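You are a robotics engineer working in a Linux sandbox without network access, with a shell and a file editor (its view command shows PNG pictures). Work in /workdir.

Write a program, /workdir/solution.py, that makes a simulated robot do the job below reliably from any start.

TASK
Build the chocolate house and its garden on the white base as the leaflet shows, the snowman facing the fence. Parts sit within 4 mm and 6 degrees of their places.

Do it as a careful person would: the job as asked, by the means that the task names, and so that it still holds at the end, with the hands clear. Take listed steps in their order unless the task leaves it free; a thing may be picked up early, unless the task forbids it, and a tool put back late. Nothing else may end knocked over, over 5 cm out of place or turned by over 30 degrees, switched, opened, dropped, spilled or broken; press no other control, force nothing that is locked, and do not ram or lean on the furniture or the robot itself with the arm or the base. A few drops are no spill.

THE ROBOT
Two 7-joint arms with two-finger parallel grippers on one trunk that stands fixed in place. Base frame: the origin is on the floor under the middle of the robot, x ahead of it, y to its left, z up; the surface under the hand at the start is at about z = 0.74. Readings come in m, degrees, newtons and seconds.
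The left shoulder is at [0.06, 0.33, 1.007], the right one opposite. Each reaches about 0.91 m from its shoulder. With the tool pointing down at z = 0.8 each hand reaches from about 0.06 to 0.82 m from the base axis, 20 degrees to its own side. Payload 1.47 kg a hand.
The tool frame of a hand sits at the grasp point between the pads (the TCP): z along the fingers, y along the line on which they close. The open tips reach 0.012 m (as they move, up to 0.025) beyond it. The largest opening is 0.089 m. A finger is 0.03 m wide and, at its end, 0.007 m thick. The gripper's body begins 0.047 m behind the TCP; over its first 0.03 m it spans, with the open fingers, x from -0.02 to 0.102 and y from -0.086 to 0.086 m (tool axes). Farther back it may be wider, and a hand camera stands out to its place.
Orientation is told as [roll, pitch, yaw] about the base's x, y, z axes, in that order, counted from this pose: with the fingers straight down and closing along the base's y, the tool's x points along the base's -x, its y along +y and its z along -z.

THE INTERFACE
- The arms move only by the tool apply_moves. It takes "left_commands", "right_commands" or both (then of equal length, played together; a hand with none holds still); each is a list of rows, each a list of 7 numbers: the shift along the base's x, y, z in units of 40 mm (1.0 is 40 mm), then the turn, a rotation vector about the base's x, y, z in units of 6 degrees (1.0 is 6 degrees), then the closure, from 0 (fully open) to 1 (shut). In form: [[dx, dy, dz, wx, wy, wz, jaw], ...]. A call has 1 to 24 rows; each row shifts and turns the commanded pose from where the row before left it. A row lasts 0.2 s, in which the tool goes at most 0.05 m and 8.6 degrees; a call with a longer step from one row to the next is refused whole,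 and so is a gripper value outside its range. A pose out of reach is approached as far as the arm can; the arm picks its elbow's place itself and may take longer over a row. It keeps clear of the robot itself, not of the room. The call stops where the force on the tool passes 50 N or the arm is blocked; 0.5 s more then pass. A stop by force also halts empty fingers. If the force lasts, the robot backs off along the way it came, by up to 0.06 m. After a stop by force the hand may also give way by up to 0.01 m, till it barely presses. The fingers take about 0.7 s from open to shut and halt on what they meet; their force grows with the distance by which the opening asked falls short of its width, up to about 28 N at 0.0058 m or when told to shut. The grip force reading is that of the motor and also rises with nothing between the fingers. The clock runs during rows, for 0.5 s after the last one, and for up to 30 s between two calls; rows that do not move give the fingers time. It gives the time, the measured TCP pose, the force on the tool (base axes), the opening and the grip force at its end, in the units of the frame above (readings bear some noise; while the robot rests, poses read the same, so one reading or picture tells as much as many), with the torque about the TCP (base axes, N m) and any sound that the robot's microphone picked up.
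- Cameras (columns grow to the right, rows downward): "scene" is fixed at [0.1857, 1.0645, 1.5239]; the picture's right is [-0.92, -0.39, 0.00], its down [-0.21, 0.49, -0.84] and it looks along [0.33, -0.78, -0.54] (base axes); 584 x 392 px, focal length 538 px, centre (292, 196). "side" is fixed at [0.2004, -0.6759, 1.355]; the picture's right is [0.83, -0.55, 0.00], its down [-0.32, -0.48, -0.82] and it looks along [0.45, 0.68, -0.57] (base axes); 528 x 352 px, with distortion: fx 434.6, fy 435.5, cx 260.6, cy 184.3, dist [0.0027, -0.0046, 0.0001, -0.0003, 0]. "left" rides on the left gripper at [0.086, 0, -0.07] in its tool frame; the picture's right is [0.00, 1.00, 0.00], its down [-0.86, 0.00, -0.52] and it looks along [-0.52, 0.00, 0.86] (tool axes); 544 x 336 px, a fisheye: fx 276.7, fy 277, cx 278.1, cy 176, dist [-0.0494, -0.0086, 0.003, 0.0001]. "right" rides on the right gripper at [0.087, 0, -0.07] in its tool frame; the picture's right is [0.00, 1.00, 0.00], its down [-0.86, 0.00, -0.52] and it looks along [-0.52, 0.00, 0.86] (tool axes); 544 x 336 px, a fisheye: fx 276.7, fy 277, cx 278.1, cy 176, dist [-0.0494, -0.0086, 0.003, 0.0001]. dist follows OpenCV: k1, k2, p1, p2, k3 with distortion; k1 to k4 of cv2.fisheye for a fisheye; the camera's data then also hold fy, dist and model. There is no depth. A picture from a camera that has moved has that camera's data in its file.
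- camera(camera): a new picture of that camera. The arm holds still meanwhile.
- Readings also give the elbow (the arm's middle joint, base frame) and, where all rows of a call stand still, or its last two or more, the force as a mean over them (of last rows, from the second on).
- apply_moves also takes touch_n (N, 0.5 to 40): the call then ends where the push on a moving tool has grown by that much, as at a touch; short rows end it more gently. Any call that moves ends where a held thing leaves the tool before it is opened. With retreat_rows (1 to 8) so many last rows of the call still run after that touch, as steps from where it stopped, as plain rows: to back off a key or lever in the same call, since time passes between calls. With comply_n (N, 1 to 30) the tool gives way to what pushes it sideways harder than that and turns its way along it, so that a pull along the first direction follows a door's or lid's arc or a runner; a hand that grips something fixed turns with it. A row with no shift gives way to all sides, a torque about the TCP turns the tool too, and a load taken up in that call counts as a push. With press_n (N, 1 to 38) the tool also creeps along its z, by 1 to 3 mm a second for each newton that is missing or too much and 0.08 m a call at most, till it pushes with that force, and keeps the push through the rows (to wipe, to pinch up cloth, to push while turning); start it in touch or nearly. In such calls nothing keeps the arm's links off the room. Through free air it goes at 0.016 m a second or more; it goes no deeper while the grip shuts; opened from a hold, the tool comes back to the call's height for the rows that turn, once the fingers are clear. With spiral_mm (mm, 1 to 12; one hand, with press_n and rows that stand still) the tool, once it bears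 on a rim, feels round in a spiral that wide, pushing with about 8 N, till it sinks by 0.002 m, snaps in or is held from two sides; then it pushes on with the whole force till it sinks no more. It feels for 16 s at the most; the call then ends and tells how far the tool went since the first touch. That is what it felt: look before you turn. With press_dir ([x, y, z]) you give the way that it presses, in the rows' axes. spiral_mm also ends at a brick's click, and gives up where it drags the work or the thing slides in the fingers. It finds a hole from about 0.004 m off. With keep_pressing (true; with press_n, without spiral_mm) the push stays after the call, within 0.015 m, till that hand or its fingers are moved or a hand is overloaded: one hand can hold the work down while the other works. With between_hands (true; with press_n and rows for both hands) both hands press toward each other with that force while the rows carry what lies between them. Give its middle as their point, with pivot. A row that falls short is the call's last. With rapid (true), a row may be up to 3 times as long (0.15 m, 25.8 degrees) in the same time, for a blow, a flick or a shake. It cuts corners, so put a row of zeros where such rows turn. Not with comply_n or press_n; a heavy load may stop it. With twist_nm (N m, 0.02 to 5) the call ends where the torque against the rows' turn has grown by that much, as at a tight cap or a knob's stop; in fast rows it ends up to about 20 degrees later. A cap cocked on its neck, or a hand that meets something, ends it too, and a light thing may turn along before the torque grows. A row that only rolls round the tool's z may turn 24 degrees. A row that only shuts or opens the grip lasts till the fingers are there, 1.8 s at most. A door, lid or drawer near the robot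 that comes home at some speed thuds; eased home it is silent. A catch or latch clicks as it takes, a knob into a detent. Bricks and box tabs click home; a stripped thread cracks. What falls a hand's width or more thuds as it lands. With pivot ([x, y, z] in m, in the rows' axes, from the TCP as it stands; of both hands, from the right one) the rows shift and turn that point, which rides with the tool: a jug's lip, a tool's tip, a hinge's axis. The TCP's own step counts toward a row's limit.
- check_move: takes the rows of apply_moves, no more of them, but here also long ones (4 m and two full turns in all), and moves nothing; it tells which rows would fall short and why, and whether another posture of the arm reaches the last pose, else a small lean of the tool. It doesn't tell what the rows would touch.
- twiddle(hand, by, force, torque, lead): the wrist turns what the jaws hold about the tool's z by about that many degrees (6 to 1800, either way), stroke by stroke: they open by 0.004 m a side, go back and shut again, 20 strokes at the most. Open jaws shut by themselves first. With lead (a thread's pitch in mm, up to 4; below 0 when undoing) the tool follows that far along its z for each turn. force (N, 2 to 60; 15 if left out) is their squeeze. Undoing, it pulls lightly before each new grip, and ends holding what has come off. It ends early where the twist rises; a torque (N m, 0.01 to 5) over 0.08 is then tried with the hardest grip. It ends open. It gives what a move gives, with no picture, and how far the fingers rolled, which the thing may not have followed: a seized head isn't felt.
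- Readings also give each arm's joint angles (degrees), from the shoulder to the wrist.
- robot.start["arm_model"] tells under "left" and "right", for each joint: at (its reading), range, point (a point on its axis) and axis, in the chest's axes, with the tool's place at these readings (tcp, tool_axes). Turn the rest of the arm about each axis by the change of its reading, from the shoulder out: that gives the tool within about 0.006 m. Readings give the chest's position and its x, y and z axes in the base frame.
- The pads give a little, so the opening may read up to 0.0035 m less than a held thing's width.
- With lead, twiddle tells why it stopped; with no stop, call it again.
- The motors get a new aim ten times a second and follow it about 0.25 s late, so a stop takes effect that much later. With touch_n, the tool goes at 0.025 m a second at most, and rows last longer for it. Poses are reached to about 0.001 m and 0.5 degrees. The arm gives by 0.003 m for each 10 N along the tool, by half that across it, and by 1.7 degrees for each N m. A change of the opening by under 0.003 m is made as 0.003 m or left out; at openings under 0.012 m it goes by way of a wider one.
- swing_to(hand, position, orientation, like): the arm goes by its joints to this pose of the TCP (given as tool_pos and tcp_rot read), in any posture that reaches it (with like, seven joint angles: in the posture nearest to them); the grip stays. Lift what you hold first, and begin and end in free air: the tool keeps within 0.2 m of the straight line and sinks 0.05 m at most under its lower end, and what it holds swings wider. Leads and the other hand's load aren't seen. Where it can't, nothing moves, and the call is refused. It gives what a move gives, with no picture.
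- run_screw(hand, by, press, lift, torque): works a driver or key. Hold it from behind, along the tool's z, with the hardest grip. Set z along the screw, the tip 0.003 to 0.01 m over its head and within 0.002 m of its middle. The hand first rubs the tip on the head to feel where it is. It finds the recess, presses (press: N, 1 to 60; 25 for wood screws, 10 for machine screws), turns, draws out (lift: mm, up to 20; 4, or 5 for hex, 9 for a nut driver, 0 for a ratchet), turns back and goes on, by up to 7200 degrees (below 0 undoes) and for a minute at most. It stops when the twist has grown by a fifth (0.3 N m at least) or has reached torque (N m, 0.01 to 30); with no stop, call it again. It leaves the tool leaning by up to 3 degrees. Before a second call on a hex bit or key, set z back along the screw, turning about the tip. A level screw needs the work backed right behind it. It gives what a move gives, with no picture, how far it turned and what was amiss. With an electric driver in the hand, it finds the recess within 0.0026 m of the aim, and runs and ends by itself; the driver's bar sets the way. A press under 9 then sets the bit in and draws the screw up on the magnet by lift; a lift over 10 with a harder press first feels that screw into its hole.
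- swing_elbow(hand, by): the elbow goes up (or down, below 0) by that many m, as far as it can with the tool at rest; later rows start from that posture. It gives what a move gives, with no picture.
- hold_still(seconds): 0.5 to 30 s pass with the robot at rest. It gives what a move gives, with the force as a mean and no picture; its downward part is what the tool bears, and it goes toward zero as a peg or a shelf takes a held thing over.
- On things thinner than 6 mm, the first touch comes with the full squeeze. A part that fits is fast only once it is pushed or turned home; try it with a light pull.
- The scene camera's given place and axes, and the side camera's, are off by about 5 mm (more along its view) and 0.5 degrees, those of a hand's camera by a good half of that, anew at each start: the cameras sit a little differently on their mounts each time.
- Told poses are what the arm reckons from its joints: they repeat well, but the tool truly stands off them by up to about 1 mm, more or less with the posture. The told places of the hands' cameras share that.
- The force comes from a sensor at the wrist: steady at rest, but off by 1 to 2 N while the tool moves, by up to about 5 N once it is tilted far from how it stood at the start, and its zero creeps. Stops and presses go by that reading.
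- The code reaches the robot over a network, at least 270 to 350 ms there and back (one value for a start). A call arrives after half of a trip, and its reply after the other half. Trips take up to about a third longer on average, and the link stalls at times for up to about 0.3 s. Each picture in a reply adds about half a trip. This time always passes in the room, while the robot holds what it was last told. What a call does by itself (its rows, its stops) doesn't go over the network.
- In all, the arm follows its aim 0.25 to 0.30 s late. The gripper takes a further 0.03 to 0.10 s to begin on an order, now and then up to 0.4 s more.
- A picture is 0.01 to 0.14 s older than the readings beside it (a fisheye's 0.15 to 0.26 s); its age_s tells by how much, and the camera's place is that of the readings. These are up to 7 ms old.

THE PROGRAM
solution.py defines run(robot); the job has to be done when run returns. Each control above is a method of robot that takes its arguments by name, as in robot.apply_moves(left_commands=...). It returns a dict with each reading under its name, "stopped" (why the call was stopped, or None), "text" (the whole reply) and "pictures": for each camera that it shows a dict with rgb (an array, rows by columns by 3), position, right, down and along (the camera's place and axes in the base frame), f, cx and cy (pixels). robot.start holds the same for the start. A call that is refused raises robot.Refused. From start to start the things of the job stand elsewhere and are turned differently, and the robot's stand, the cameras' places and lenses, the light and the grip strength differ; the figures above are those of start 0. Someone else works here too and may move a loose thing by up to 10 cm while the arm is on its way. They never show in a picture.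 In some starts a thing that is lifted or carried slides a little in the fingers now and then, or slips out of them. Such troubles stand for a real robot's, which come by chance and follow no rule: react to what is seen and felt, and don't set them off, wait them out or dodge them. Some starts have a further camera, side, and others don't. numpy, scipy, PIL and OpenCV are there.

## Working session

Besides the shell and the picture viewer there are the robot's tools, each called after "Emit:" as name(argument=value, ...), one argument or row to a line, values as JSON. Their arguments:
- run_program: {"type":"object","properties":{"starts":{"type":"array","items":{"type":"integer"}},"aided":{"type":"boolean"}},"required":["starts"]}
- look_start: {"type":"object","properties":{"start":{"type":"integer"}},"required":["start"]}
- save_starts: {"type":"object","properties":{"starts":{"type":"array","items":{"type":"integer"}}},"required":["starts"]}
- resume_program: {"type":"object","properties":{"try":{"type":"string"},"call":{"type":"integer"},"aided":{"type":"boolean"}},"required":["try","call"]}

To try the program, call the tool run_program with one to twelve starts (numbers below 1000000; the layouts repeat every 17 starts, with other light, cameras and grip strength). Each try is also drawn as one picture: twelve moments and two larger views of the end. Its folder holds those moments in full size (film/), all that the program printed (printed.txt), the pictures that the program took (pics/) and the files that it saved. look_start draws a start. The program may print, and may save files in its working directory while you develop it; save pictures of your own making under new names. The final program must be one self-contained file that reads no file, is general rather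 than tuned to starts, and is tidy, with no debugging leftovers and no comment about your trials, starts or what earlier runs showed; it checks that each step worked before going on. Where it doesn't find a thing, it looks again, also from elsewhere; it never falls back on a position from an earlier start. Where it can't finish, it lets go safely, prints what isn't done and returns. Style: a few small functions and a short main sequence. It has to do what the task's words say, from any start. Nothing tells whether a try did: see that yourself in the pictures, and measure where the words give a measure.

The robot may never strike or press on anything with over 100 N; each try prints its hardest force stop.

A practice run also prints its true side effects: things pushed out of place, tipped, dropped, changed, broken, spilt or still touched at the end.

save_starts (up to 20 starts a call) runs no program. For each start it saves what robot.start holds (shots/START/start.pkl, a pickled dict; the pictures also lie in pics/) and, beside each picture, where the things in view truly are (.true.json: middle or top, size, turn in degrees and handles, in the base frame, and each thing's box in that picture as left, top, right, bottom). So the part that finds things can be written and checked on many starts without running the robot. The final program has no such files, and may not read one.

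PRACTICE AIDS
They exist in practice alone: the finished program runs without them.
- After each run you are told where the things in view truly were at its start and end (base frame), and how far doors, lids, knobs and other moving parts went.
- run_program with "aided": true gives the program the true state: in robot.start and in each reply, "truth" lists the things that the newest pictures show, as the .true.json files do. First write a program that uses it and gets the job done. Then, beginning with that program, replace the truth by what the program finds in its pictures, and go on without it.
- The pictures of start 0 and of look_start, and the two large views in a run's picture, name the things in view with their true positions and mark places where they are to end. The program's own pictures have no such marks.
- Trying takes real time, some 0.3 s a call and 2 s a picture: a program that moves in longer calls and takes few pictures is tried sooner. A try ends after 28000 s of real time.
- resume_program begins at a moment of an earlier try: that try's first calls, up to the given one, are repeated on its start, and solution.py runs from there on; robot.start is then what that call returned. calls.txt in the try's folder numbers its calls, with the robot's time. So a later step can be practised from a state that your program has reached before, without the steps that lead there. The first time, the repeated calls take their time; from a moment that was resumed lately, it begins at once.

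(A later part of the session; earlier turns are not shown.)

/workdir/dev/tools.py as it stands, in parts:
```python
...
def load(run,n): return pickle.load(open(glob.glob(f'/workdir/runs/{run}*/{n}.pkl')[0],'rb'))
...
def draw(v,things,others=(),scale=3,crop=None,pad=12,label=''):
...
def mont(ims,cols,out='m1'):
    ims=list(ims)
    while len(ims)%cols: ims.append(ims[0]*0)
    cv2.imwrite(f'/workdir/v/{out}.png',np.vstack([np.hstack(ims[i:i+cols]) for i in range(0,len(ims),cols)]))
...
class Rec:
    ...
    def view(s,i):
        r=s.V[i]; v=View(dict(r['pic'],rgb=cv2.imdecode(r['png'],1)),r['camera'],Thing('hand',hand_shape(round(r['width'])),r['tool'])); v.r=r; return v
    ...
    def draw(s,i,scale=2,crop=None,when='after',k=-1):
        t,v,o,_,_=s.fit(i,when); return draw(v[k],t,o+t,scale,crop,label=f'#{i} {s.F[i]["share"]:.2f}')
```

```bash
cd /workdir; cat src/h_job.py dev/hook.py dev/tools.py dev/build.sh dev/t_plan.py
```

```text
# ---------------------------------------------------------------- the job

HOVER = 14.0


def approach(scene, part, seat):
    """Bring a hand over a part and measure it from two sides. Returns the move to make."""
    for _ in range(6):
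        move = plan(scene, part, seat)
        arm, views = move.arm, []
        scene.use(arm)
        arm.opening = part.kind.opening
        arm.travel(side_pose(scene, move))
        views.append(arm.look())
        if not scene.measure(part, views, 12):
            scene.find_again(part, arm)
            continue
        if part.kind.face:
            part.kind.face(part, views, scene.things)
            move = plan(scene, part, seat)
            if move.arm is not arm:
                continue
        before = part.pose
        arm.travel(shift(0, 0, 45) @ part.pose @ move.start_turn @ move.grasp)
        views.append(arm.look())
        if not scene.measure(part, views[1:], 4) or not scene.measure(part, views, 2):
            continue
        if (not part.kind.face or part.kind.face(part, views, scene.things)) and norm(gap(before, part.pose)) < 12:
            return move
    raise Trouble(f"the {part.name} can't be made out")


def pick(scene, move):
    """Take a part and lift it clear of its socket; False if it wasn't caught."""
    arm, part, kind = move.arm, move.part, move.part.kind
    part.pose = part.pose @ move.start_turn
    tool = part.pose @ move.grasp
    arm.line(tool, stride=10, touch_n=7)
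    if norm(gap(arm.pose, tool)) < 2.5:
        arm.grip(kind.squeeze)
        arm.look()
    dbg("picked", gap(arm.pose, tool), arm.width, arm.squeeze)
    if norm(gap(arm.pose, tool)) > 2.5 or abs(arm.width - kind.width) > 3:
        arm.grip(kind.opening)
        arm.line(shift(0, 0, 60) @ arm.pose)
        return False
    part.carrier = Thing("pads", None, np.eye(4), arm)
    part.local = twist(untwist(inv(arm.pose) @ tool) * (1, 0, 1, 0, 1, 0)) @ inv(move.grasp)
    arm.line(shift(0, 0, HOVER) @ arm.pose, stride=5)
    arm.line(shift(0, 0, 100) @ arm.pose)
    check_hold(scene, part, arm.look())
    return True


def check_hold(scene, part, view):
    """See that the part is still in the hand, and how it lies there."""
    pads = part.carrier
    if abs(pads.carrier.width - part.kind.width) > 3:
        raise Trouble(f"the {part.name} left the hand")
    fit(pads, [view], scene.things, (0, 0.5, 0, 0.2, 0, 0.2), [part])


def seat_pose(move):
    return move.carrier.pose @ move.seat if move.carrier else move.seat


def tool_for(move, height):
    """Where the tool must be for the held part to stand that high over its seat."""
    return seat_pose(move) @ shift(0, 0, height) @ inv(move.part.pose) @ move.arm.pose


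def offset(move):
    """Where the part is, seen from its seat."""
    return untwist(inv(seat_pose(move)) @ move.part.pose)


def sight(scene, move, doubt):
    """Look at the held part and the base together."""
    view = move.arm.look()
    check_hold(scene, move.part, view)
    if move.carrier and not scene.measure(scene.base, [view], doubt):
        raise Trouble("the base is not where it was")


def aim(scene, move):
    """Bring the held part exactly over its seat."""
    for _ in range(3):
        sight(scene, move, 3)
        error = offset(move)
        dbg("aim", error)
        move.arm.nudge(tool_for(move, HOVER))
        if norm(error[:2]) < 1.5 and abs(error[5]) < 0.8:
            return


def place(scene, move):
    """Carry the held part to its seat, set it in and let go."""
    arm, part, kind = move.arm, move.part, move.part.kind
    rise = scene.base.pose[:3, :3] @ kind.slant * max(40, scene.table + 115 - seat_pose(move)[2, 3])
    arm.travel(shift(*rise) @ tool_for(move, HOVER))
    sight(scene, move, 10)
    arm.line(shift(*rise) @ tool_for(move, HOVER), tool_for(move, HOVER), stride=10, touch_n=7)
    for attempt in range(5):
        aim(scene, move)
        down = -seat_pose(move)[:3, 2]
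        arm.line(shift(*down * (offset(move)[2] + 0.7)) @ arm.pose, stride=1.5, touch_n=4 if kind.squeeze else 8)
        dbg("down", offset(move), arm.force)
        if offset(move)[2] > 2.5 and attempt > 1 and not kind.squeeze and kind is not ROOFS:
            arm.play([np.zeros(6)] * 2, press_n=12, spiral_mm=3, press_dir=down.tolist())
            dbg("spiral", offset(move), arm.force)
        if offset(move)[2] < 2.5 or attempt == 4:
            break
        arm.line(shift(*down * (offset(move)[2] - HOVER)) @ arm.pose, stride=5)
    NOTES.append("%s%s%d%s" % (part.name[-4:], arm.side[0].upper(), attempt, "" if offset(move)[2] < 2.5 else "!%.0f" % offset(move)[2]))
    arm.grip(kind.release)
    part.carrier, part.local = move.carrier, move.seat
    arm.line(shift(*45 * unit(rise)) @ arm.pose, stride=10)
    return fit(part, [arm.look()], scene.things, (3, 3, 0, 0, 0, 3 * (len(kind.turns) < 3)))


def build(scene, kind):
    """Fill one vacant seat with a part of this kind."""
    part, seat = choose(scene, kind)
    try:
      for _ in range(6):
        move = approach(scene, part, seat)
        dbg("move", part.name, move.arm.side, "cost %.2f" % move.cost, untwist(move.grasp), move.final)
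        if pick(scene, move):
            place(scene, move)
            if move.final:
                part.seat = seat
                return
      raise Trouble(f"the {part.name} would not go into its place")
    except Trouble as trouble:
        NOTES.append("<%d %s>" % (_CLOCK[0], trouble)); dbg("TROUBLE", trouble)
        for arm in scene.arms:
            if arm.pose[2, 3] < 1050: arm.look(); arm.grip(40)
        part.carrier, part.local, part.seat = scene.base, seat, seat


def run(robot):
    scene = Scene(robot)
    scene.explore()
    dbg("found", *[(t.name, untwist(t.pose)[[0, 1, 2, 5]].round()) for t in scene.things if not t.carrier])
    for kind in LEAFLET:
        while vacant(scene, kind):
            build(scene, kind)
    for arm in scene.arms:
        arm.park()


# ======== dev hook
import pickle as _pk, time as _time, traceback as _tb
np.set_printoptions(precision=2, suppress=True, linewidth=200)
NOTES=[]; LOG=[]; TRUTH={}; _views=[]; _t0=_time.time(); _CLOCK=[0]
_SH={id(v):k for k,v in list(globals().items()) if isinstance(v,Shape)}
def _th(t): return (t.name,_SH.get(id(t.shape)),None if t.pose is None else t.pose.copy())
_logf=open('log.txt','w')
def dbg(*a): print('%.0f'%_CLOCK[0],*a,file=_logf,flush=True)
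class _Rob:
    def __init__(s,r): s._r=r; s.start=r.start; s.Refused=r.Refused; s.last=r.start; s.n=0; s.npic=0
    def __getattr__(s,n):
        f=getattr(s._r,n)
        def g(**k):
            r=f(**k); s.n+=1
            if n=='camera': s.pic=r; s.npic+=1
            elif 'time_s' in r:
                s.last=r; _CLOCK[0]=r['time_s']
                ex=[l for l in r['text'].split('\n') if l and not l.startswith(('left_','right_','chest','time_s','left joints','right joints','truth'))]
                if ex: dbg('   call',s.n,n,{a:b for a,b in k.items() if 'commands' not in a},' | '.join(ex)[:300])
            return r
        return g
_look=Arm.look
def _look2(self,*a,**k):
    v=_look(self,*a,**k); r=self.robot.pic; p=r['pictures'][self.side]
    v.idx=len(_views); v.truth=r.get('truth'); v.call=self.robot.n
    _views.append(dict(png=cv2.imencode('.png',p['rgb'])[1],pic={k:x for k,x in p.items() if k!='rgb'},camera=v.camera.copy(),tool=v.hand.pose.copy(),width=self.width,side=self.side,truth=v.truth,call=v.call,t=_CLOCK[0]))
    return v
Arm.look=_look2
_fit=fit
def fit(thing,views,others,spans,traced=None,**k):
    things=traced or [thing]; p0=thing.pose; before=[_th(t) for t in things]; sh=_fit(thing,views,others,spans,traced,**k)
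    LOG.append(dict(before=before,after=[_th(t) for t in things],views=[v.idx for v in views],others=[_th(t) for t in others if t not in things],spans=spans,frame=p0,share=sh))
    dbg('   fit#%d'%(len(LOG)-1),thing.name,len(things),'v',[v.idx for v in views],'share %.2f'%sh,untwist(inv(p0)@thing.pose))
    return sh
def truths(r,name):
    out=[]
    for t in r or []:
        if t['name']==name: out.append(t)
    return out
_run=globals().get('run')
def run(robot):
    R=_Rob(robot)
    try: (globals().get('experiment') or _run)(R)
    except Exception: print(_tb.format_exc()[-400:])
    print(' '.join(NOTES)); print('calls',R.n,'pics',R.npic,'sim %.0f real %.0f'%(_CLOCK[0],_time.time()-_t0))
    _pk.dump(dict(views=_views,fits=LOG),open('rec.pkl','wb'))
_TN={'gable':'gable wall','side wall':'side wall','door':'door slab','tree':'fir tree','fence':'fence panel','roof':'roof slab','candy stick':'candy stick',"snowman's body":'snowman body','wafer':'wafer roll'}
def _tr(part,view):
    ts=truths(view.truth,_TN.get(part.name))
    if not ts: return None
    c=(part.shape.points.min(0)+part.shape.points.max(0))/2; w=carry(part.pose,c)
    t=min(ts,key=lambda t:norm(np.array(t['centre'])*1e3-w))
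    return ((np.array(t['centre'])*1e3-w)@part.pose[:3,:3]).round(1),'tilt',t['tilt'],'dyaw %.1f'%((t['yaw']-bearing(part.pose[:3,0])+90)%180-90)
if 'check_hold' in globals():
    _ch=check_hold
    def check_hold(scene,part,view):
        dbg('  truth-held',part.name,_tr(part,view),'w',part.carrier.carrier.width); return _ch(scene,part,view)
import sys; sys.path.insert(0,'/workdir/dev')
from core import *
import pickle, glob, json, time
np.set_printoptions(precision=2, suppress=True, linewidth=170)
def load(run,n): return pickle.load(open(glob.glob(f'/workdir/runs/{run}*/{n}.pkl')[0],'rb'))
MOUNT0=shift(86.4,0,-70.1)@turn('y',-31.1)@turn('z',90)
CORR0={'left':twist([0.67,1.7,1.47,-.05,.04,-.01]),'right':twist([2.8,4.4,-5.1,-.16,-.28,-.22])}
def toolof(r,side):
    T=shift(*1000*np.array(r[side+'_tool_pos'])); T[:3,:3]=Rotation.from_euler('xyz',r[side+'_tcp_rot'],degrees=True).as_matrix(); return T@DOWN
def oldview(run,n):
    d=load(run,n); cam=told_camera(d['pic']); tool=cam@inv(MOUNT0)
    if run=='003': side='left' if n[0] in 'bk' else 'right'; d['reply'][side+'_gripper_width']=.089
    else: side=min(('left','right'),key=lambda s:norm(toolof(d['reply'],s)[:3,3]-tool[:3,3]))
    v=View(d['pic'],cam@CORR0[side],Thing('hand',hand_shape(round(d['reply'][side+'_gripper_width']*1000)),tool)); v.d=d; v.side=side
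    return v
def draw(v,things,others=(),scale=3,crop=None,pad=12,label=''):
    im=cv2.resize(np.clip(v.rgb[:,:,::-1],0,255).astype(np.uint8),None,fx=scale,fy=scale,interpolation=cv2.INTER_CUBIC); al=[]
    for t in things:
        p,n=v.outline(t,list(others)); uv=(v.pixels(p)+.5)*scale-.5; al.append(uv)
        for u in uv: cv2.circle(im,(int(round(u[0])),int(round(u[1]))),1,(255,255,0),-1)
    if crop:
        al=np.concatenate(al)
        c=(al.min(0)+al.max(0))/2 if len(al) else np.array([272,168])*scale
        im=cv2.getRectSubPix(im,crop,(float(round(c[0])),float(round(c[1]))))
    im=np.ascontiguousarray(im[::-1,::-1]); cv2.putText(im,label,(3,16),0,.55,(0,255,255),2)
    return im
def mont(ims,cols,out='m1'):
    ims=list(ims)
    while len(ims)%cols: ims.append(ims[0]*0)
    cv2.imwrite(f'/workdir/v/{out}.png',np.vstack([np.hstack(ims[i:i+cols]) for i in range(0,len(ims),cols)]))
import core
class Rec:
    def __init__(s,run):
        s.dir=glob.glob(f'/workdir/runs/{run}*')[0]; d=pickle.load(open(s.dir+'/rec.pkl','rb')); s.V,s.F=d['views'],d['fits']; s.d=d
    def view(s,i):
        r=s.V[i]; v=View(dict(r['pic'],rgb=cv2.imdecode(r['png'],1)),r['camera'],Thing('hand',hand_shape(round(r['width'])),r['tool'])); v.r=r; return v
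    def things(s,l): return [Thing(n,getattr(core,k),p) for n,k,p in l if k and p is not None]
    def fit(s,i,when='after'):
        f=s.F[i]; return s.things(f[when]),[s.view(k) for k in f['views']],s.things(f['others']),f['spans'],f['frame']
    def draw(s,i,scale=2,crop=None,when='after',k=-1):
        t,v,o,_,_=s.fit(i,when); return draw(v[k],t,o+t,scale,crop,label=f'#{i} {s.F[i]["share"]:.2f}')
#!/bin/bash
# usage: build.sh [extra files]
cd /workdir; cat src/*.py "$@" > solution.py; cat src/*.py > dev/core.py; python3 -m py_compile solution.py && wc -l solution.py
import sys; sys.path.insert(0,'/workdir/dev')
from t_col import *
KN={'gable wall':GABLES,'side wall':WALLS,'door slab':DOORS,'fir tree':TREES,'fence panel':FENCES,'roof slab':ROOFS,'candy stick':STICKS,'snowman body':BODIES}
HEADS_AT={0:(511,-330),1:(460,-364),2:(420,8),3:(720,-148),5:(592,-300),6:(732,-268),8:(464,-244),9:(784,-252),11:(792,-224),12:(564,-416),16:(412,-208)}
class Rob:
    def __init__(s,k): s.start=pickle.load(open(f'/workdir/shots/{k}/start.pkl','rb'))
def true_scene(s):
    sc=Scene(Rob(s)); T=truth_things(s); g=lambda n:[t for t in T if t.name==n]
    sc.base.pose=g('snow base')[0].pose
    rack=Thing('rack',RACK,g('door slab')[0].pose@shift(0,84,10)); tray=Thing('tray',TRAY,sorted(g('fir tree'),key=lambda t:-t.pose[1,3])[0].pose@shift(47,-77,10))
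    sc.things=[sc.base,rack,tray]+[Part(k,shift(x,y,-10),b) for b,l in ((rack,ON_RACK),(tray,ON_TRAY)) for k,x,y in l]+[Part(WAFERS,shift(0,-77.3),tray)]
    sc.things+=[Part(KN[t.name],t.pose) for t in g('roof slab')+g('snowman body')]+[Part(HEADS,shift(*HEADS_AT.get(s,(750,-380)),740)@turn('z',s*77))]
    return sc
if __name__=='__main__':
  for s in map(int,sys.argv[1:]):
    sc=true_scene(s); out=[]; t0=time.time()
    for kind in LEAFLET:
        while vacant(sc,kind) and any(getattr(t,'kind',0) is kind and t.seat is None for t in sc.things):
            part,seat=choose(sc,kind)
            for _ in range(3):
                try: m=plan(sc,part,seat)
                except Trouble as e: out.append('!!'+kind.name[-4:]); part.carrier,part.local=sc.base,seat; break
                sp=side_pose(sc,m); st=m.arm.chain.solve([sp])[1][0]
                lean=np.degrees(np.arcsin(-m.grasp[2,0]))
                out.append('%s%s%s %.1f/%d%s'%('' if m.final else '*',kind.name[-4:],m.arm.side[0].upper(),m.cost,round(lean),' s%.1f'%st if st>.8 else ''))
                part.carrier,part.local=m.carrier,m.seat
                if m.final: break
            part.seat=seat
    print(s,'|'.join(out),'%.0fs'%(time.time()-t0),flush=True)
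```

View /workdir/start0/pics/000_scene.png

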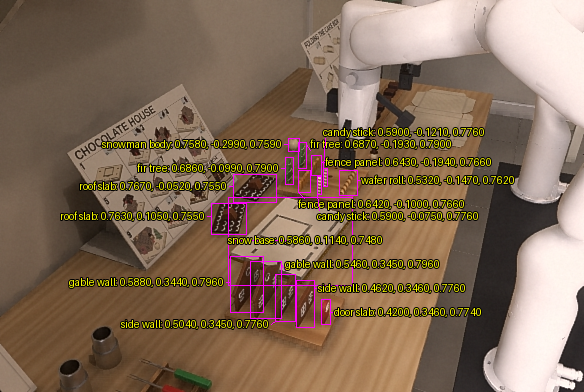

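```bash
cd /workdir; ls runs/013_start3 runs/013_start3/film | head -40; grep -n "move roof" runs/013_start3/log.txt; awk '/move roof/{f=1} f{print} /move wafer/{exit}' runs/013_start3/log.txt | cut -c1-260 | head -150
```

```text
runs/013_start3:
calls.txt
film
film.png
log.txt
pics
printed.txt
rec.pkl
solution.py

runs/013_start3/film:
00_0s.png
01_37s.png
02_80s.png
03_118s.png
04_211s.png
05_303s.png
06_380s.png
07_528s.png
08_733s.png
09_909s.png
10_1065s.png
11_1225s.png
232:586 move roof right cost 2.41 [   3.67   -0.     41.86   -0.   -156.     -0.  ] True
586 move roof right cost 2.41 [   3.67   -0.     41.86   -0.   -156.     -0.  ] True
591 picked [ 0.31 -0.17 -0.4   0.3   0.15  0.  ] 23.5 25.9
596   truth-held roof (array([ 0.9,  0.3, -3.2]), 'tilt', 0, 'dyaw -0.0') w 23.5
596    fit#193 pads 1 v [75] share 0.72 [-0.   -0.81 -0.    0.16 -0.   -0.02]
602    call 263 apply_moves {} right hand out of reach, approached as far as the arm can: row 1 (row 1: the arm would meet the other arm; short by 0.004 m and 0.0 degrees)
602 TROUBLE the right arm fell short: None
604    call 265 apply_moves {} heard: thud
608    call 266 apply_moves {} heard: thud
617    fit#194 tray 7 v [77] share 0.70 [ 0.47 -0.86  0.    0.    0.   -0.23]
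617    fit#195 tray 7 v [77] share 0.76 [-0.1  -0.26 -1.23  0.    0.   -0.02]
617    fit#196 wafer 1 v [77] share 0.78 [-0.    0.09  0.    0.    0.   -0.15]
626    fit#197 tray 7 v [78] share 0.81 [-0.12  0.    0.    0.    0.   -0.02]
626    fit#198 tray 7 v [78] share 0.82 [ 0.01 -0.04  0.08  0.    0.   -0.01]
626    fit#199 wafer 1 v [78] share 0.76 [-0.24 -0.11  0.    0.    0.   -0.11]
626    fit#200 tray 7 v [77, 78] share 0.81 [ 0.11 -0.01  0.    0.    0.    0.09]
626    fit#201 tray 7 v [77, 78] share 0.81 [-0.02  0.03 -0.09  0.    0.    0.01]
626    fit#202 wafer 1 v [77, 78] share 0.77 [-0.1   0.04  0.    0.    0.   -0.1 ]
626 move wafer left cost 1.53 [  0.     0.    27.52 180.     0.     0.  ] True
```

View /workdir/runs/013_start4/film.png

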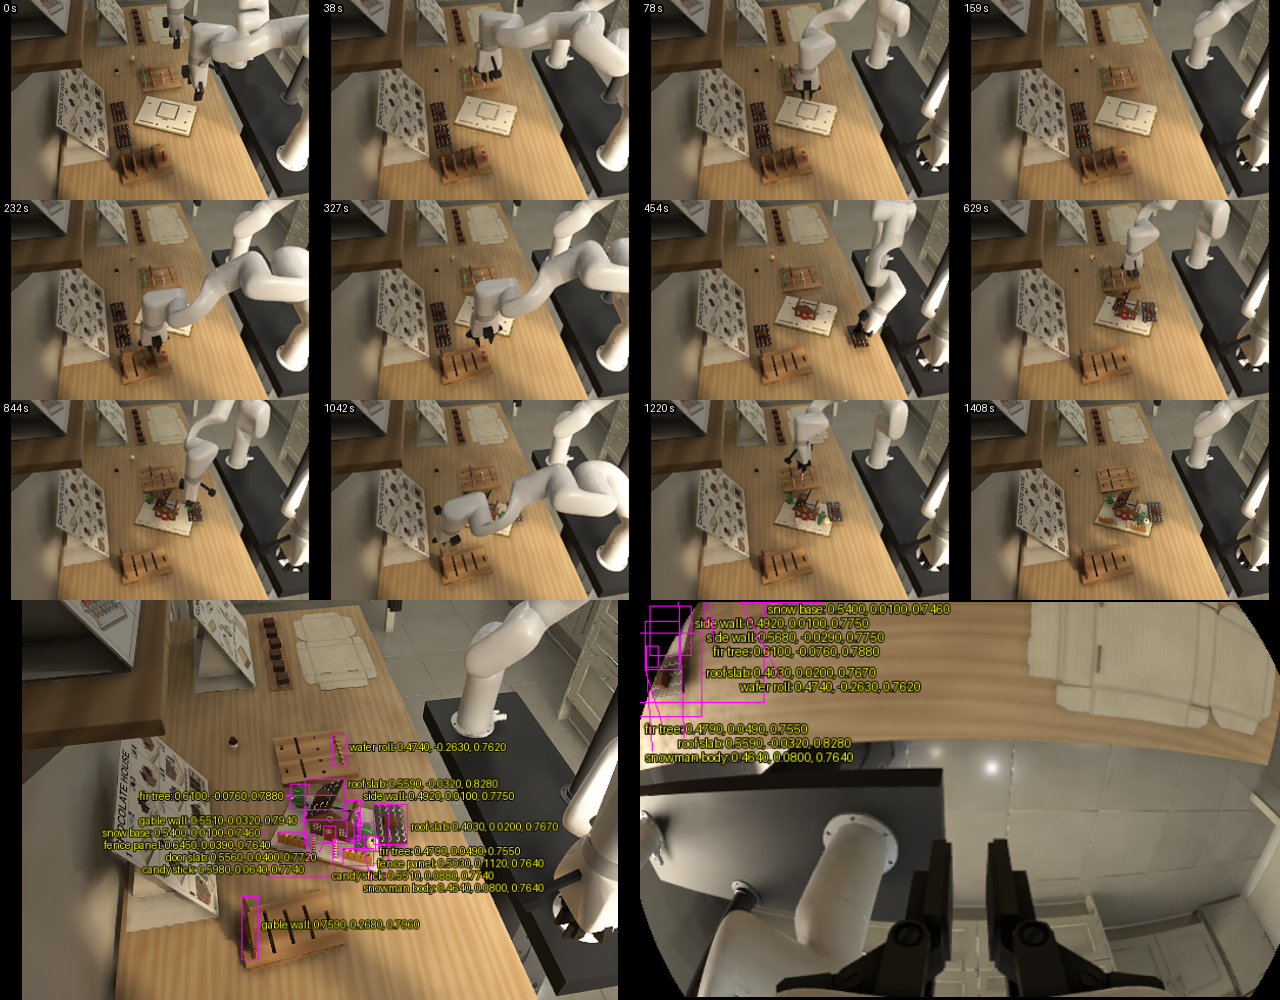

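```bash
cd /workdir; for s in 0 1 9 13; do echo == $s; cat runs/013_start$s/printed.txt | cut -c1-900; done; awk '/move roof/{f=1} f{print} /move wafer/{exit}' runs/013_start0/log.txt | grep -v "fit#.*base" | cut -c1-230 | head -120
```

```text
== 0
ableL0 ableL0 wallL0 wallL0 doorL0 roofL4!5 roofR0 roofL4!6 aferL0 treeL4!14 treeR4!16 bodyR4!7 headR4!14 tickR2 tickR0 enceL0 <1560 the base is not where it was>
calls 653 pics 187 sim 1571 real 2821
== 1
ableL0 ableL0 wallL0 wallL0 doorL0 roofR4!6 roofL4!8 aferR0 treeR4!17 treeR3 bodyL4!12 headR4!14 tickR1 tickR0 <1272 the base is not where it was> enceR0
calls 600 pics 172 sim 1335 real 2468
== 9
ableL0 ableL0 wallL0 wallL0 doorL0 <513 no hand can bring the roof to its place> roofL4!4 aferR0 treeR4!9 treeR2 bodyR1 headR4!10 tickR0 tickR0 <1217 the base is not where it was> enceR2
calls 571 pics 164 sim 1313 real 2279
== 13
ableL0 ableL0 wallL4!3 <424 the side wall left the hand> <589 the door can't be made out> roofR4!9 roofL4!6 aferL0 <885 the base is not where it was> treeR4!13 bodyL0 <1174 no hand can bring the snowman's head to its place> tickR0 tickR0 <1355 the fence left the hand> <1393 the base is not where it was>
calls 584 pics 165 sim 1403 real 2397
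461 move roof left cost 4.18 [   1.87   -0.     40.39   -0.   -168.     -0.  ] True
467 picked [-0.04  0.74 -0.67  0.14 -0.11  0.03] 23.8 27.4
471   truth-held roof (array([-0.5,  0.2, -1.2]), 'tilt', 0, 'dyaw 0.4') w 23.8
471    fit#167 pads 1 v [56] share 0.61 [-0.    0.   -0.    0.05 -0.   -0.1 ]
480   truth-held roof (array([ 0.8,  0.6, -1.2]), 'tilt', 37, 'dyaw -0.4') w 23.8
480    fit#168 pads 1 v [57] share 0.78 [ 0.   -0.04  0.    0.04  0.   -0.04]
484   truth-held roof (array([-0.2,  0.5, -0.7]), 'tilt', 37, 'dyaw -0.5') w 23.8
484    fit#171 pads 1 v [58] share 0.74 [-0.    0.02 -0.    0.02  0.   -0.02]
484 aim [-0.17  0.03 13.95  0.06  0.02 -0.05]
490 down [ 0.45  0.05  4.82  0.1  -0.58  0.01] [-1.1 -4.1  5.2]
492   truth-held roof (array([ 0.6,  0.7, -0.7]), 'tilt', 37, 'dyaw -0.5') w 23.8
492    fit#174 pads 1 v [59] share 0.80 [-0.    0.02 -0.    0.03  0.   -0.03]
492 aim [ 0.08 -0.38  8.19  0.03  0.01  0.  ]
498 down [-0.12  0.61  5.27  0.02 -0.69  0.  ] [-1.  -4.3  5.2]
500   truth-held roof (array([ 0.6,  1.1, -0.7]), 'tilt', 37, 'dyaw -0.4') w 23.8
500    fit#177 pads 1 v [60] share 0.79 [-0.    0.02 -0.    0.03  0.   -0.02]
500 aim [ 0.33  0.19  7.37 -0.14 -0.01 -0.11]
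506    call 211 apply_moves {'touch_n': 8} stopped in row 12 (left hand): the force on the tool changed by as much as was asked; the commanded pose now lies on the row's line, as far along as the tool got
506 down [ 0.29  0.84  4.89  0.06 -0.81 -0.15] [-0.7 -1.5  1. ]
508   truth-held roof (array([ 0.4,  0.9, -1. ]), 'tilt', 36, 'dyaw -0.4') w 23.8
508    fit#180 pads 1 v [61] share 0.75 [ 0.    0.02  0.    0.02  0.   -0.02]
508 aim [ 0.03  0.95 13.23  0.01 -0.7  -0.09]
514 down [ 1.01  0.38  4.84  0.07 -0.7   0.17] [-0.9 -4.6  5.5]
516   truth-held roof (array([ 0.4,  0.8, -1.5]), 'tilt', 37, 'dyaw 0.3') w 23.8
516    fit#183 pads 1 v [62] share 0.74 [ 0.    0.   -0.    0.02  0.    0.01]
516 aim [ 0.84 -0.43  8.18  0.02 -0.02  0.13]
523    call 219 apply_moves {'touch_n': 8} stopped in row 13 (left hand): the force on the tool changed by as much as was asked; the commanded pose now lies on the row's line, as far along as the tool got
523 down [ 0.56  1.    5.44  0.04 -0.52 -0.01] [-0.5 -1.5  0.7]
526    fit#186 roof 1 v [63] share 0.31 [-2.47 -3.41  0.   -0.    0.   -0.22]
536    fit#187 roof 1 v [64] share 0.08 [-10.41  14.98   0.     0.     0.     4.52]
536    fit#188 roof 1 v [64] share 0.10 [-0.08  0.15  0.1   0.    0.    0.02]
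553    fit#189 roof 1 v [67, 65, 66] share 0.00 [-12.09   9.74   0.     0.     0.    -7.36]
553    fit#190 roof 1 v [67, 65, 66] share 0.00 [ 12.08 -11.22   0.     0.     0.    -8.67]
553    fit#191 roof 1 v [67, 65, 66] share 0.52 [10.99  7.46  0.    0.    0.   -1.34]
553    fit#192 roof 1 v [67, 65, 66] share 0.45 [  7.   -13.88   0.     0.     0.     3.51]
553    fit#193 roof 1 v [66, 65, 67] share 0.87 [-2.51 -0.11  0.    0.    0.    0.34]
553    fit#194 roof 1 v [66, 67, 65] share 0.87 [ 6.49 -0.6   0.    0.    0.   -5.63]
553    fit#195 roof 1 v [65, 66, 67] share 0.00 [ 0.  0.  0.  0.  0. -0.]
553    fit#196 roof 1 v [65, 66, 67] share 0.00 [ 0.  0.  0.  0.  0. -0.]
574    fit#197 roof 1 v [68] share 0.91 [-1.91 -0.3   0.    0.    0.   -0.52]
574    fit#198 roof 1 v [68] share 0.91 [-0.08 -0.15 -0.23  0.    0.   -0.  ]
587    fit#199 roof 1 v [69] share 0.92 [-0.28  0.86  0.    0.    0.   -0.51]
587    fit#200 roof 1 v [69] share 0.92 [ 0.05 -0.04 -0.32  0.    0.   -0.01]
587    fit#201 roof 1 v [68, 69] share 0.89 [ 0.05 -0.08  0.    0.    0.    0.31]
587    fit#202 roof 1 v [68, 69] share 0.88 [ 0.01 -0.   -0.    0.    0.    0.02]
587 move roof right cost 3.61 [   3.67   -0.     41.86   -0.   -156.     -0.  ] False
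593 picked [-0.26  0.01  0.08 -0.25 -0.26  0.22] 23.8 27.6
597   truth-held roof (array([ 0.8, -1. , -0.6]), 'tilt', 0, 'dyaw -0.4') w 23.8
597    fit#203 pads 1 v [71] share 0.31 [-0.   -0.57  0.    0.12  0.   -0.04]
606   truth-held roof (array([0.2, 0.9, 0.2]), 'tilt', 0, 'dyaw 0.0') w 23.8
606    fit#204 pads 1 v [72] share 0.58 [-0.   -0.22 -0.    0.05 -0.   -0.02]
613   truth-held roof (array([ 0.5,  1.1, -0.2]), 'tilt', 1, 'dyaw -0.0') w 23.8
613    fit#205 pads 1 v [73] share 0.68 [ 0.   -0.15  0.    0.05 -0.   -0.05]
613 aim [-0.46 -0.15 13.85  0.28 -0.01  0.11]
619 down [ 0.02 -0.22 -0.32 -0.36  0.3   0.09] [ 0.7  0.5 -0.7]
622    fit#206 roof 1 v [74] share 0.87 [-0.41  0.55  0.    0.    0.    0.27]
636    fit#207 roof 1 v [75] share 0.84 [ 0.39  0.91  0.    0.    0.   -0.53]
636    fit#208 roof 1 v [75] share 0.84 [-0.   -0.09 -0.32  0.    0.    0.  ]
646    fit#209 roof 1 v [76] share 0.99 [ 1.88  0.67  0.    0.    0.   -0.1 ]
646    fit#210 roof 1 v [76] share 1.00 [-0.58  0.01  0.99  0.    0.    0.01]
646    fit#211 roof 1 v [75, 76] share 0.80 [-0.1  -0.    0.    0.    0.    0.01]
646    fit#212 roof 1 v [75, 76] share 0.90 [-0.27 -0.01  0.6   0.    0.   -0.02]
646 move roof left cost 0.47 [ -0.    -0.    37.72   0.   180.     0.  ] True
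651 picked [0.04 0.06 0.35 0.21 0.15 0.  ] 23.8 28.0
656   truth-held roof (array([-0.7, -0.4, -2.1]), 'tilt', 0, 'dyaw 0.3') w 23.8
656    fit#213 pads 1 v [78] share 0.92 [ 0.    0.22 -0.   -0.07  0.    0.01]
664   truth-held roof (array([-0.8, -1.6, -1.5]), 'tilt', 37, 'dyaw 0.2') w 23.8
664    fit#214 pads 1 v [79] share 0.91 [-0.    0.19 -0.   -0.04 -0.    0.04]
668   truth-held roof (array([-0.7, -1.2, -1.7]), 'tilt', 37, 'dyaw 0.6') w 23.8
668    fit#217 pads 1 v [80] share 0.63 [-0.    0.13 -0.   -0.06 -0.    0.12]
668 aim [-0.25 -0.6  14.46  0.03 -0.15 -0.29]
673    call 282 apply_moves {'touch_n': 8} stopped in row 10 (left hand): the force on the tool changed by as much as was asked; the commanded pose now lies on the row's line, as far along as the tool got
673 down [ 0.23 -0.66  5.95  0.01 -0.15  0.27] [-1.   0.6  1.1]
675   truth-held roof (array([-0.4, -1.3, -1.5]), 'tilt', 37, 'dyaw 0.1') w 23.8
675    fit#220 pads 1 v [81] share 0.54 [-0.    0.04 -0.   -0.05 -0.    0.11]
675 aim [ 0.1   0.77 13.67  0.21  0.03  0.17]
681    call 286 apply_moves {'touch_n': 8} stopped in row 11 (left hand): the force on the tool changed by as much as was asked; the commanded pose now lies on the row's line, as far along as the tool got
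681 down [ 0.5  -1.44  5.77 -0.04 -0.38 -0.15] [-1.1  0.4  0.9]
683   truth-held roof (array([-0.6, -1.6, -1.4]), 'tilt', 36, 'dyaw 0.6') w 23.8
683    fit#223 pads 1 v [82] share 0.56 [-0.    0.03  0.   -0.01 -0.    0.06]
683 aim [ 0.34 -1.36 13.61 -0.16 -0.37 -0.23]
688    call 290 apply_moves {'touch_n': 8} stopped in row 11 (left hand): the force on the tool changed by as much as was asked; the commanded pose now lies on the row's line, as far along as the tool got
688 down [ 0.54 -1.3   5.64 -0.02 -0.37 -0.15] [-0.9  0.4  0.9]
690   truth-held roof (array([-1. , -1.2, -1.7]), 'tilt', 36, 'dyaw 0.5') w 23.8
690    fit#226 pads 1 v [83] share 0.53 [-0.    0.04  0.   -0.01 -0.    0.04]
690 aim [ 0.59 -0.75 13.9  -0.09 -0.25 -0.12]
696    call 294 apply_moves {'touch_n': 8} stopped in row 11 (left hand): the force on the tool changed by as much as was asked; the commanded pose now lies on the row's line, as far along as the tool got
696 down [ 0.45 -0.89  5.58 -0.01 -0.45  0.04] [-1.1  0.2  1.2]
698   truth-held roof (array([ 0.1, -1.3, -2. ]), 'tilt', 36, 'dyaw 0.4') w 23.8
698    fit#229 pads 1 v [84] share 0.55 [-0.   -0.01  0.   -0.01 -0.    0.03]
698 aim [ 0.31 -1.55 13.55 -0.11 -0.32  0.  ]
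700   truth-held roof (array([-0.3, -1.2, -2. ]), 'tilt', 36, 'dyaw 0.4') w 23.8
700    fit#232 pads 1 v [85] share 0.55 [ 0.   -0.05  0.    0.02 -0.    0.  ]
700 aim [ 0.06  0.17 14.54 -0.12 -0.34 -0.  ]
706    call 300 apply_moves {'touch_n': 8} stopped in row 10 (left hand): the force on the tool changed by as much as was asked; the commanded pose now lies on the row's line, as far along as the tool got
706 down [ 0.36 -0.41  6.26 -0.04  0.16  0.15] [-0.8  0.5  0.8]
710    fit#235 roof 1 v [86] share 0.20 [ 4.42  2.06  0.   -0.   -0.    3.41]
718    fit#236 tray 7 v [87] share 0.69 [-1.07 -1.59  0.    0.    0.   -0.94]
718    fit#237 tray 7 v [87] share 0.71 [ 0.06 -0.27  0.8   0.    0.   -0.02]
718    fit#238 wafer 1 v [87] share 0.73 [ 0.06 -0.04  0.    0.    0.   -0.04]
727    fit#239 tray 7 v [88] share 0.64 [-0.31 -0.52  0.    0.    0.   -0.05]
727    fit#240 tray 7 v [88] share 0.78 [ 0.34 -0.19  1.65  0.    0.    0.04]
727    fit#241 wafer 1 v [88] share 0.75 [-0.04  0.12  0.    0.    0.    0.03]
727    fit#242 tray 7 v [87, 88] share 0.79 [ 0.12 -0.07  0.    0.    0.    0.04]
727    fit#243 tray 7 v [87, 88] share 0.78 [ 0.   -0.05  0.14  0.    0.   -0.02]
727    fit#244 wafer 1 v [87, 88] share 0.72 [-0.03 -0.02  0.    0.    0.   -0.04]
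727 move wafer left cost 1.74 [ -3.05   0.    29.22 179.66  -0.    10.99] True
```

```bash
cd /workdir; cat > dev/v1.py <<'E'
from tools import *
R=Rec('013_start0')
ims=[]
for i in (58,62,63,80,85,86):
    v=R.view(i); ims.append(draw(v,[],[],scale=1.5 if 0 else 1,label=str(i)))
ims=[cv2.resize(i,None,fx=1.4,fy=1.4,interpolation=cv2.INTER_CUBIC) for i in ims]
mont(ims,2)
E
cd dev; python3 v1.py; python3 - <<'E'
import json
d=json.load(open('/workdir/shots/0/pics/000_scene.true.json')) if 0 else None
import glob
f=glob.glob('/workdir/shots/0/**/*scene*.true.json',recursive=True); print(f)
d=json.load(open(f[0]))
for t in (d if isinstance(d,list) else d['things']):
    if t['name'] in('roof slab','gable wall','side wall','wafer roll'): print(t)
E
```

```text
['/workdir/shots/0/pics/000_scene.true.json']
{'name': 'gable wall', 'centre': [0.588, 0.344, 0.796], 'size': [0.131, 0.007, 0.1], 'yaw': -91.0, 'tilt': 0, 'foot_top_z': [0.746, 0.846], 'box': [230, 256, 263, 312]}
{'name': 'gable wall', 'centre': [0.546, 0.345, 0.796], 'size': [0.131, 0.007, 0.1], 'yaw': -91.0, 'tilt': 0, 'foot_top_z': [0.746, 0.846], 'box': [250, 261, 281, 318]}
{'name': 'side wall', 'centre': [0.504, 0.345, 0.776], 'size': [0.081, 0.007, 0.061], 'yaw': -91.0, 'tilt': 0, 'foot_top_z': [0.746, 0.807], 'box': [275, 274, 295, 321]}
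{'name': 'side wall', 'centre': [0.462, 0.346, 0.776], 'size': [0.081, 0.007, 0.061], 'yaw': -91.0, 'tilt': 0, 'foot_top_z': [0.746, 0.807], 'box': [296, 280, 314, 327]}
{'name': 'roof slab', 'centre': [0.767, -0.052, 0.755], 'size': [0.069, 0.122, 0.031], 'yaw': 180.0, 'tilt': 0, 'foot_top_z': [0.74, 0.771], 'box': [233, 174, 276, 202]}
{'name': 'roof slab', 'centre': [0.763, 0.105, 0.755], 'size': [0.069, 0.122, 0.031], 'yaw': -161.0, 'tilt': 0, 'foot_top_z': [0.74, 0.771], 'box': [211, 203, 246, 234]}
{'name': 'wafer roll', 'centre': [0.532, -0.147, 0.762], 'size': [0.013, 0.013, 0.12], 'yaw': 0.0, 'tilt': 90, 'foot_top_z': [0.756, 0.769], 'box': [339, 170, 357, 195]}
```

View /workdir/v/m1.png

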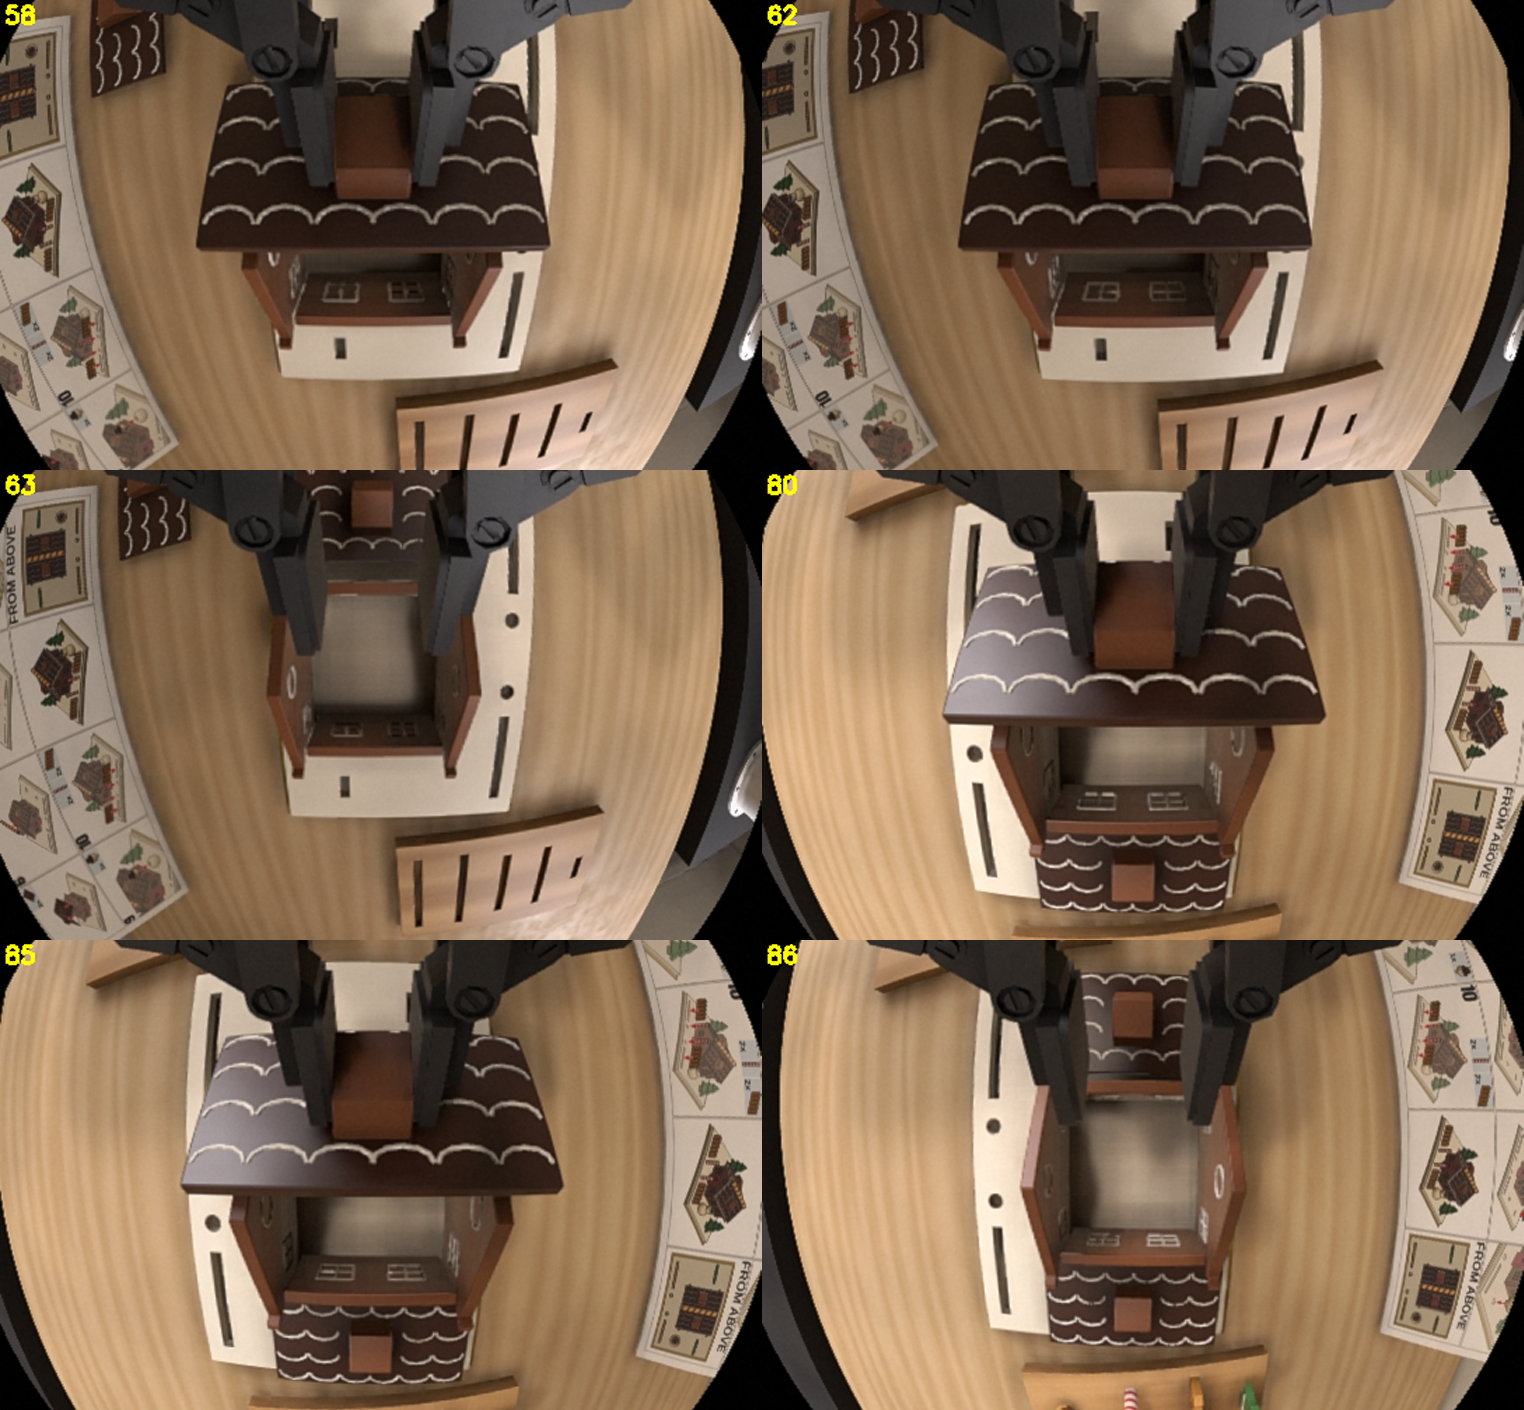

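```bash
cd /workdir; grep -v "fit#" runs/013_start13/log.txt | cut -c1-200 | awk '$1<620' | sed 's/the commanded pose now.*//; s/array//' | tail -n +3
```

```text
180 picked [-0.17  0.17  0.33  0.11 -0.44 -0.09] 6.7 23.1
185   truth-held gable (([ 0.1, -0.4, -2.3]), 'tilt', 0, 'dyaw 0.0') w 6.7
194   truth-held gable (([ 0.2,  0.5, -2. ]), 'tilt', 0, 'dyaw 0.5') w 6.7
201   truth-held gable (([ 0.1,  0.5, -2.2]), 'tilt', 0, 'dyaw -0.0') w 6.7
201 aim [ 0.48  0.85 14.37  0.3  -0.   -0.14]
207 down [ 0.08  0.47  1.07 -0.2  -0.   -0.04] [-0.5  0.   3. ]
228 move gable left cost 0.15 [  0.     0.    89.82 180.     0.     0.  ] True
235 picked [-0.74  0.19  0.05  0.03 -0.05 -0.15] 6.7 23.0
240   truth-held gable (([ 0.2,  0.4, -1.5]), 'tilt', 0, 'dyaw -0.4') w 6.7
246   truth-held gable (([ 0.2,  0.2, -2.1]), 'tilt', 0, 'dyaw 0.1') w 6.7
253   truth-held gable (([ 0.9,  0.2, -1.3]), 'tilt', 0, 'dyaw -0.3') w 6.7
253 aim [-0.07  0.   13.56 -0.07 -0.27  0.17]
259 down [-0.3   0.39  1.16 -0.27  0.13 -0.33] [-0.4  0.1  3.1]
281 move side wall left cost 0.10 [  0.     0.    63.82 180.     0.     0.  ] True
287 picked [ 0.09  0.17 -0.08 -0.33 -0.06  0.11] 6.7 22.9
291   truth-held side wall (([ 0. , -0.6, -0.8]), 'tilt', 0, 'dyaw -0.1') w 6.7
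299   truth-held side wall (([ 0.8,  0.2, -5. ]), 'tilt', 0, 'dyaw -0.3') w 6.7
306   truth-held side wall (([ 0.7,  0.1, -5.5]), 'tilt', 0, 'dyaw 0.2') w 6.7
306 aim [-0.01  0.19 13.15 -0.03  0.07 -0.32]
312    call 129 apply_moves {'touch_n': 8} stopped in row 12 (left hand): the force on the tool changed by as much as was asked; 
312 down [ 0.31 -0.19  4.35  0.07 -0.13  0.18] [-0.3 -0.1  1.3]
314   truth-held side wall (([ 0.8,  0.4, -5.2]), 'tilt', 0, 'dyaw -0.2') w 6.7
314 aim [-0.03  0.08 13.72  0.07 -0.21  0.11]
319    call 133 apply_moves {'touch_n': 8} stopped in row 5 (left hand): the force on the tool changed by as much as was asked; 
319 down [ 0.4  -0.23 13.42 -0.03  0.39  0.11] [-0.4 -0.3  0.7]
320   truth-held side wall (([ 1.3, -0.2, -5.7]), 'tilt', 0, 'dyaw -0.2') w 6.7
320 aim [ 0.32 -0.33 14.19 -0.07  0.26  0.08]
325    call 137 apply_moves {'touch_n': 8} stopped in row 5 (left hand): the force on the tool changed by as much as was asked; 
325 down [ 0.17  0.7  12.59  0.13 -0.13  0.08] [-0.2  0.   0.1]
343    call 138 apply_moves {'press_n': 12, 'spiral_mm': 3, 'press_dir': [-0.0, -0.0, -0.9999999999999997]} the left tool went since the first touch: [-0.001, 0.0011, -0.0005]
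343 spiral [-0.17  0.34  3.89 -0.56 -0.55  1.77] [ 1.5 -3.2  9.2]
345   truth-held side wall (([ 1. , -0.9, -4.9]), 'tilt', 1, 'dyaw 0.5') w 6.7
345 aim [-0.29  1.38  6.35 -0.07 -0.36 -0.42]
351    call 142 apply_moves {'touch_n': 8} stopped in row 12 (left hand): the force on the tool changed by as much as was asked; 
351 down [-0.08  0.59  4.35  0.23  0.14  0.08] [-0.2 -0.2  1.3]
368    call 143 apply_moves {'press_n': 12, 'spiral_mm': 3, 'press_dir': [-0.0, -0.0, -0.9999999999999997]} the left tool went since the first touch: [0.002, 0.0004, -0.0009]
368 spiral [ 2.26  0.74  3.16  0.33 -0.16 -0.82] [-4.5 -0.4  8.8]
370   truth-held side wall (([ 1.4, -0.5, -3.9]), 'tilt', 1, 'dyaw 0.3') w 6.7
370 aim [ 0.13  0.86  8.5  -0.17 -0.04 -0.09]
375    call 147 apply_moves {'touch_n': 8} stopped in row 6 (left hand): the force on the tool changed by as much as was asked; 
375 down [-0.03  1.01 12.01  0.33  0.27  0.42] [ 0.2 -0.6  0.4]
393    call 148 apply_moves {'press_n': 12, 'spiral_mm': 3, 'press_dir': [-0.0, -0.0, -0.9999999999999997]} the left tool went since the first touch: [0.0008, 0.0003, -0.0008]
393 spiral [ 1.31  0.81  2.51  0.33 -0.23  2.02] [-5.  -1.7  9.9]
414 move side wall left cost 0.12 [  0.     0.    63.82 180.     0.     0.  ] True
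420 picked [-0.08  0.6   0.62 -0.11  0.23 -0.19] 6.7 22.7
424    call 164 apply_moves {} stopped in row 5 (left hand): the held thing left the tool; the commanded pose is now the measured one
424   truth-held side wall (([  -1. ,   19.7, -115.3]), 'tilt', 46, 'dyaw -0.1') w 0.0
424 TROUBLE the side wall left the hand
480 move door left cost 1.37 [   0.    -14.79   46.89 -122.05  122.05   10.68] True
484    call 192 apply_moves {'touch_n': 7} stopped in row 4 (left hand): the force on the tool changed by as much as was asked; 
484 picked [ -0.55   0.2  -24.37  -0.23  -0.33   0.01] 32.599999999999994 0.0
589 TROUBLE the door can't be made out
616 move roof right cost 2.41 [   3.67   -0.     41.86   -0.   -156.     -0.  ] True
```

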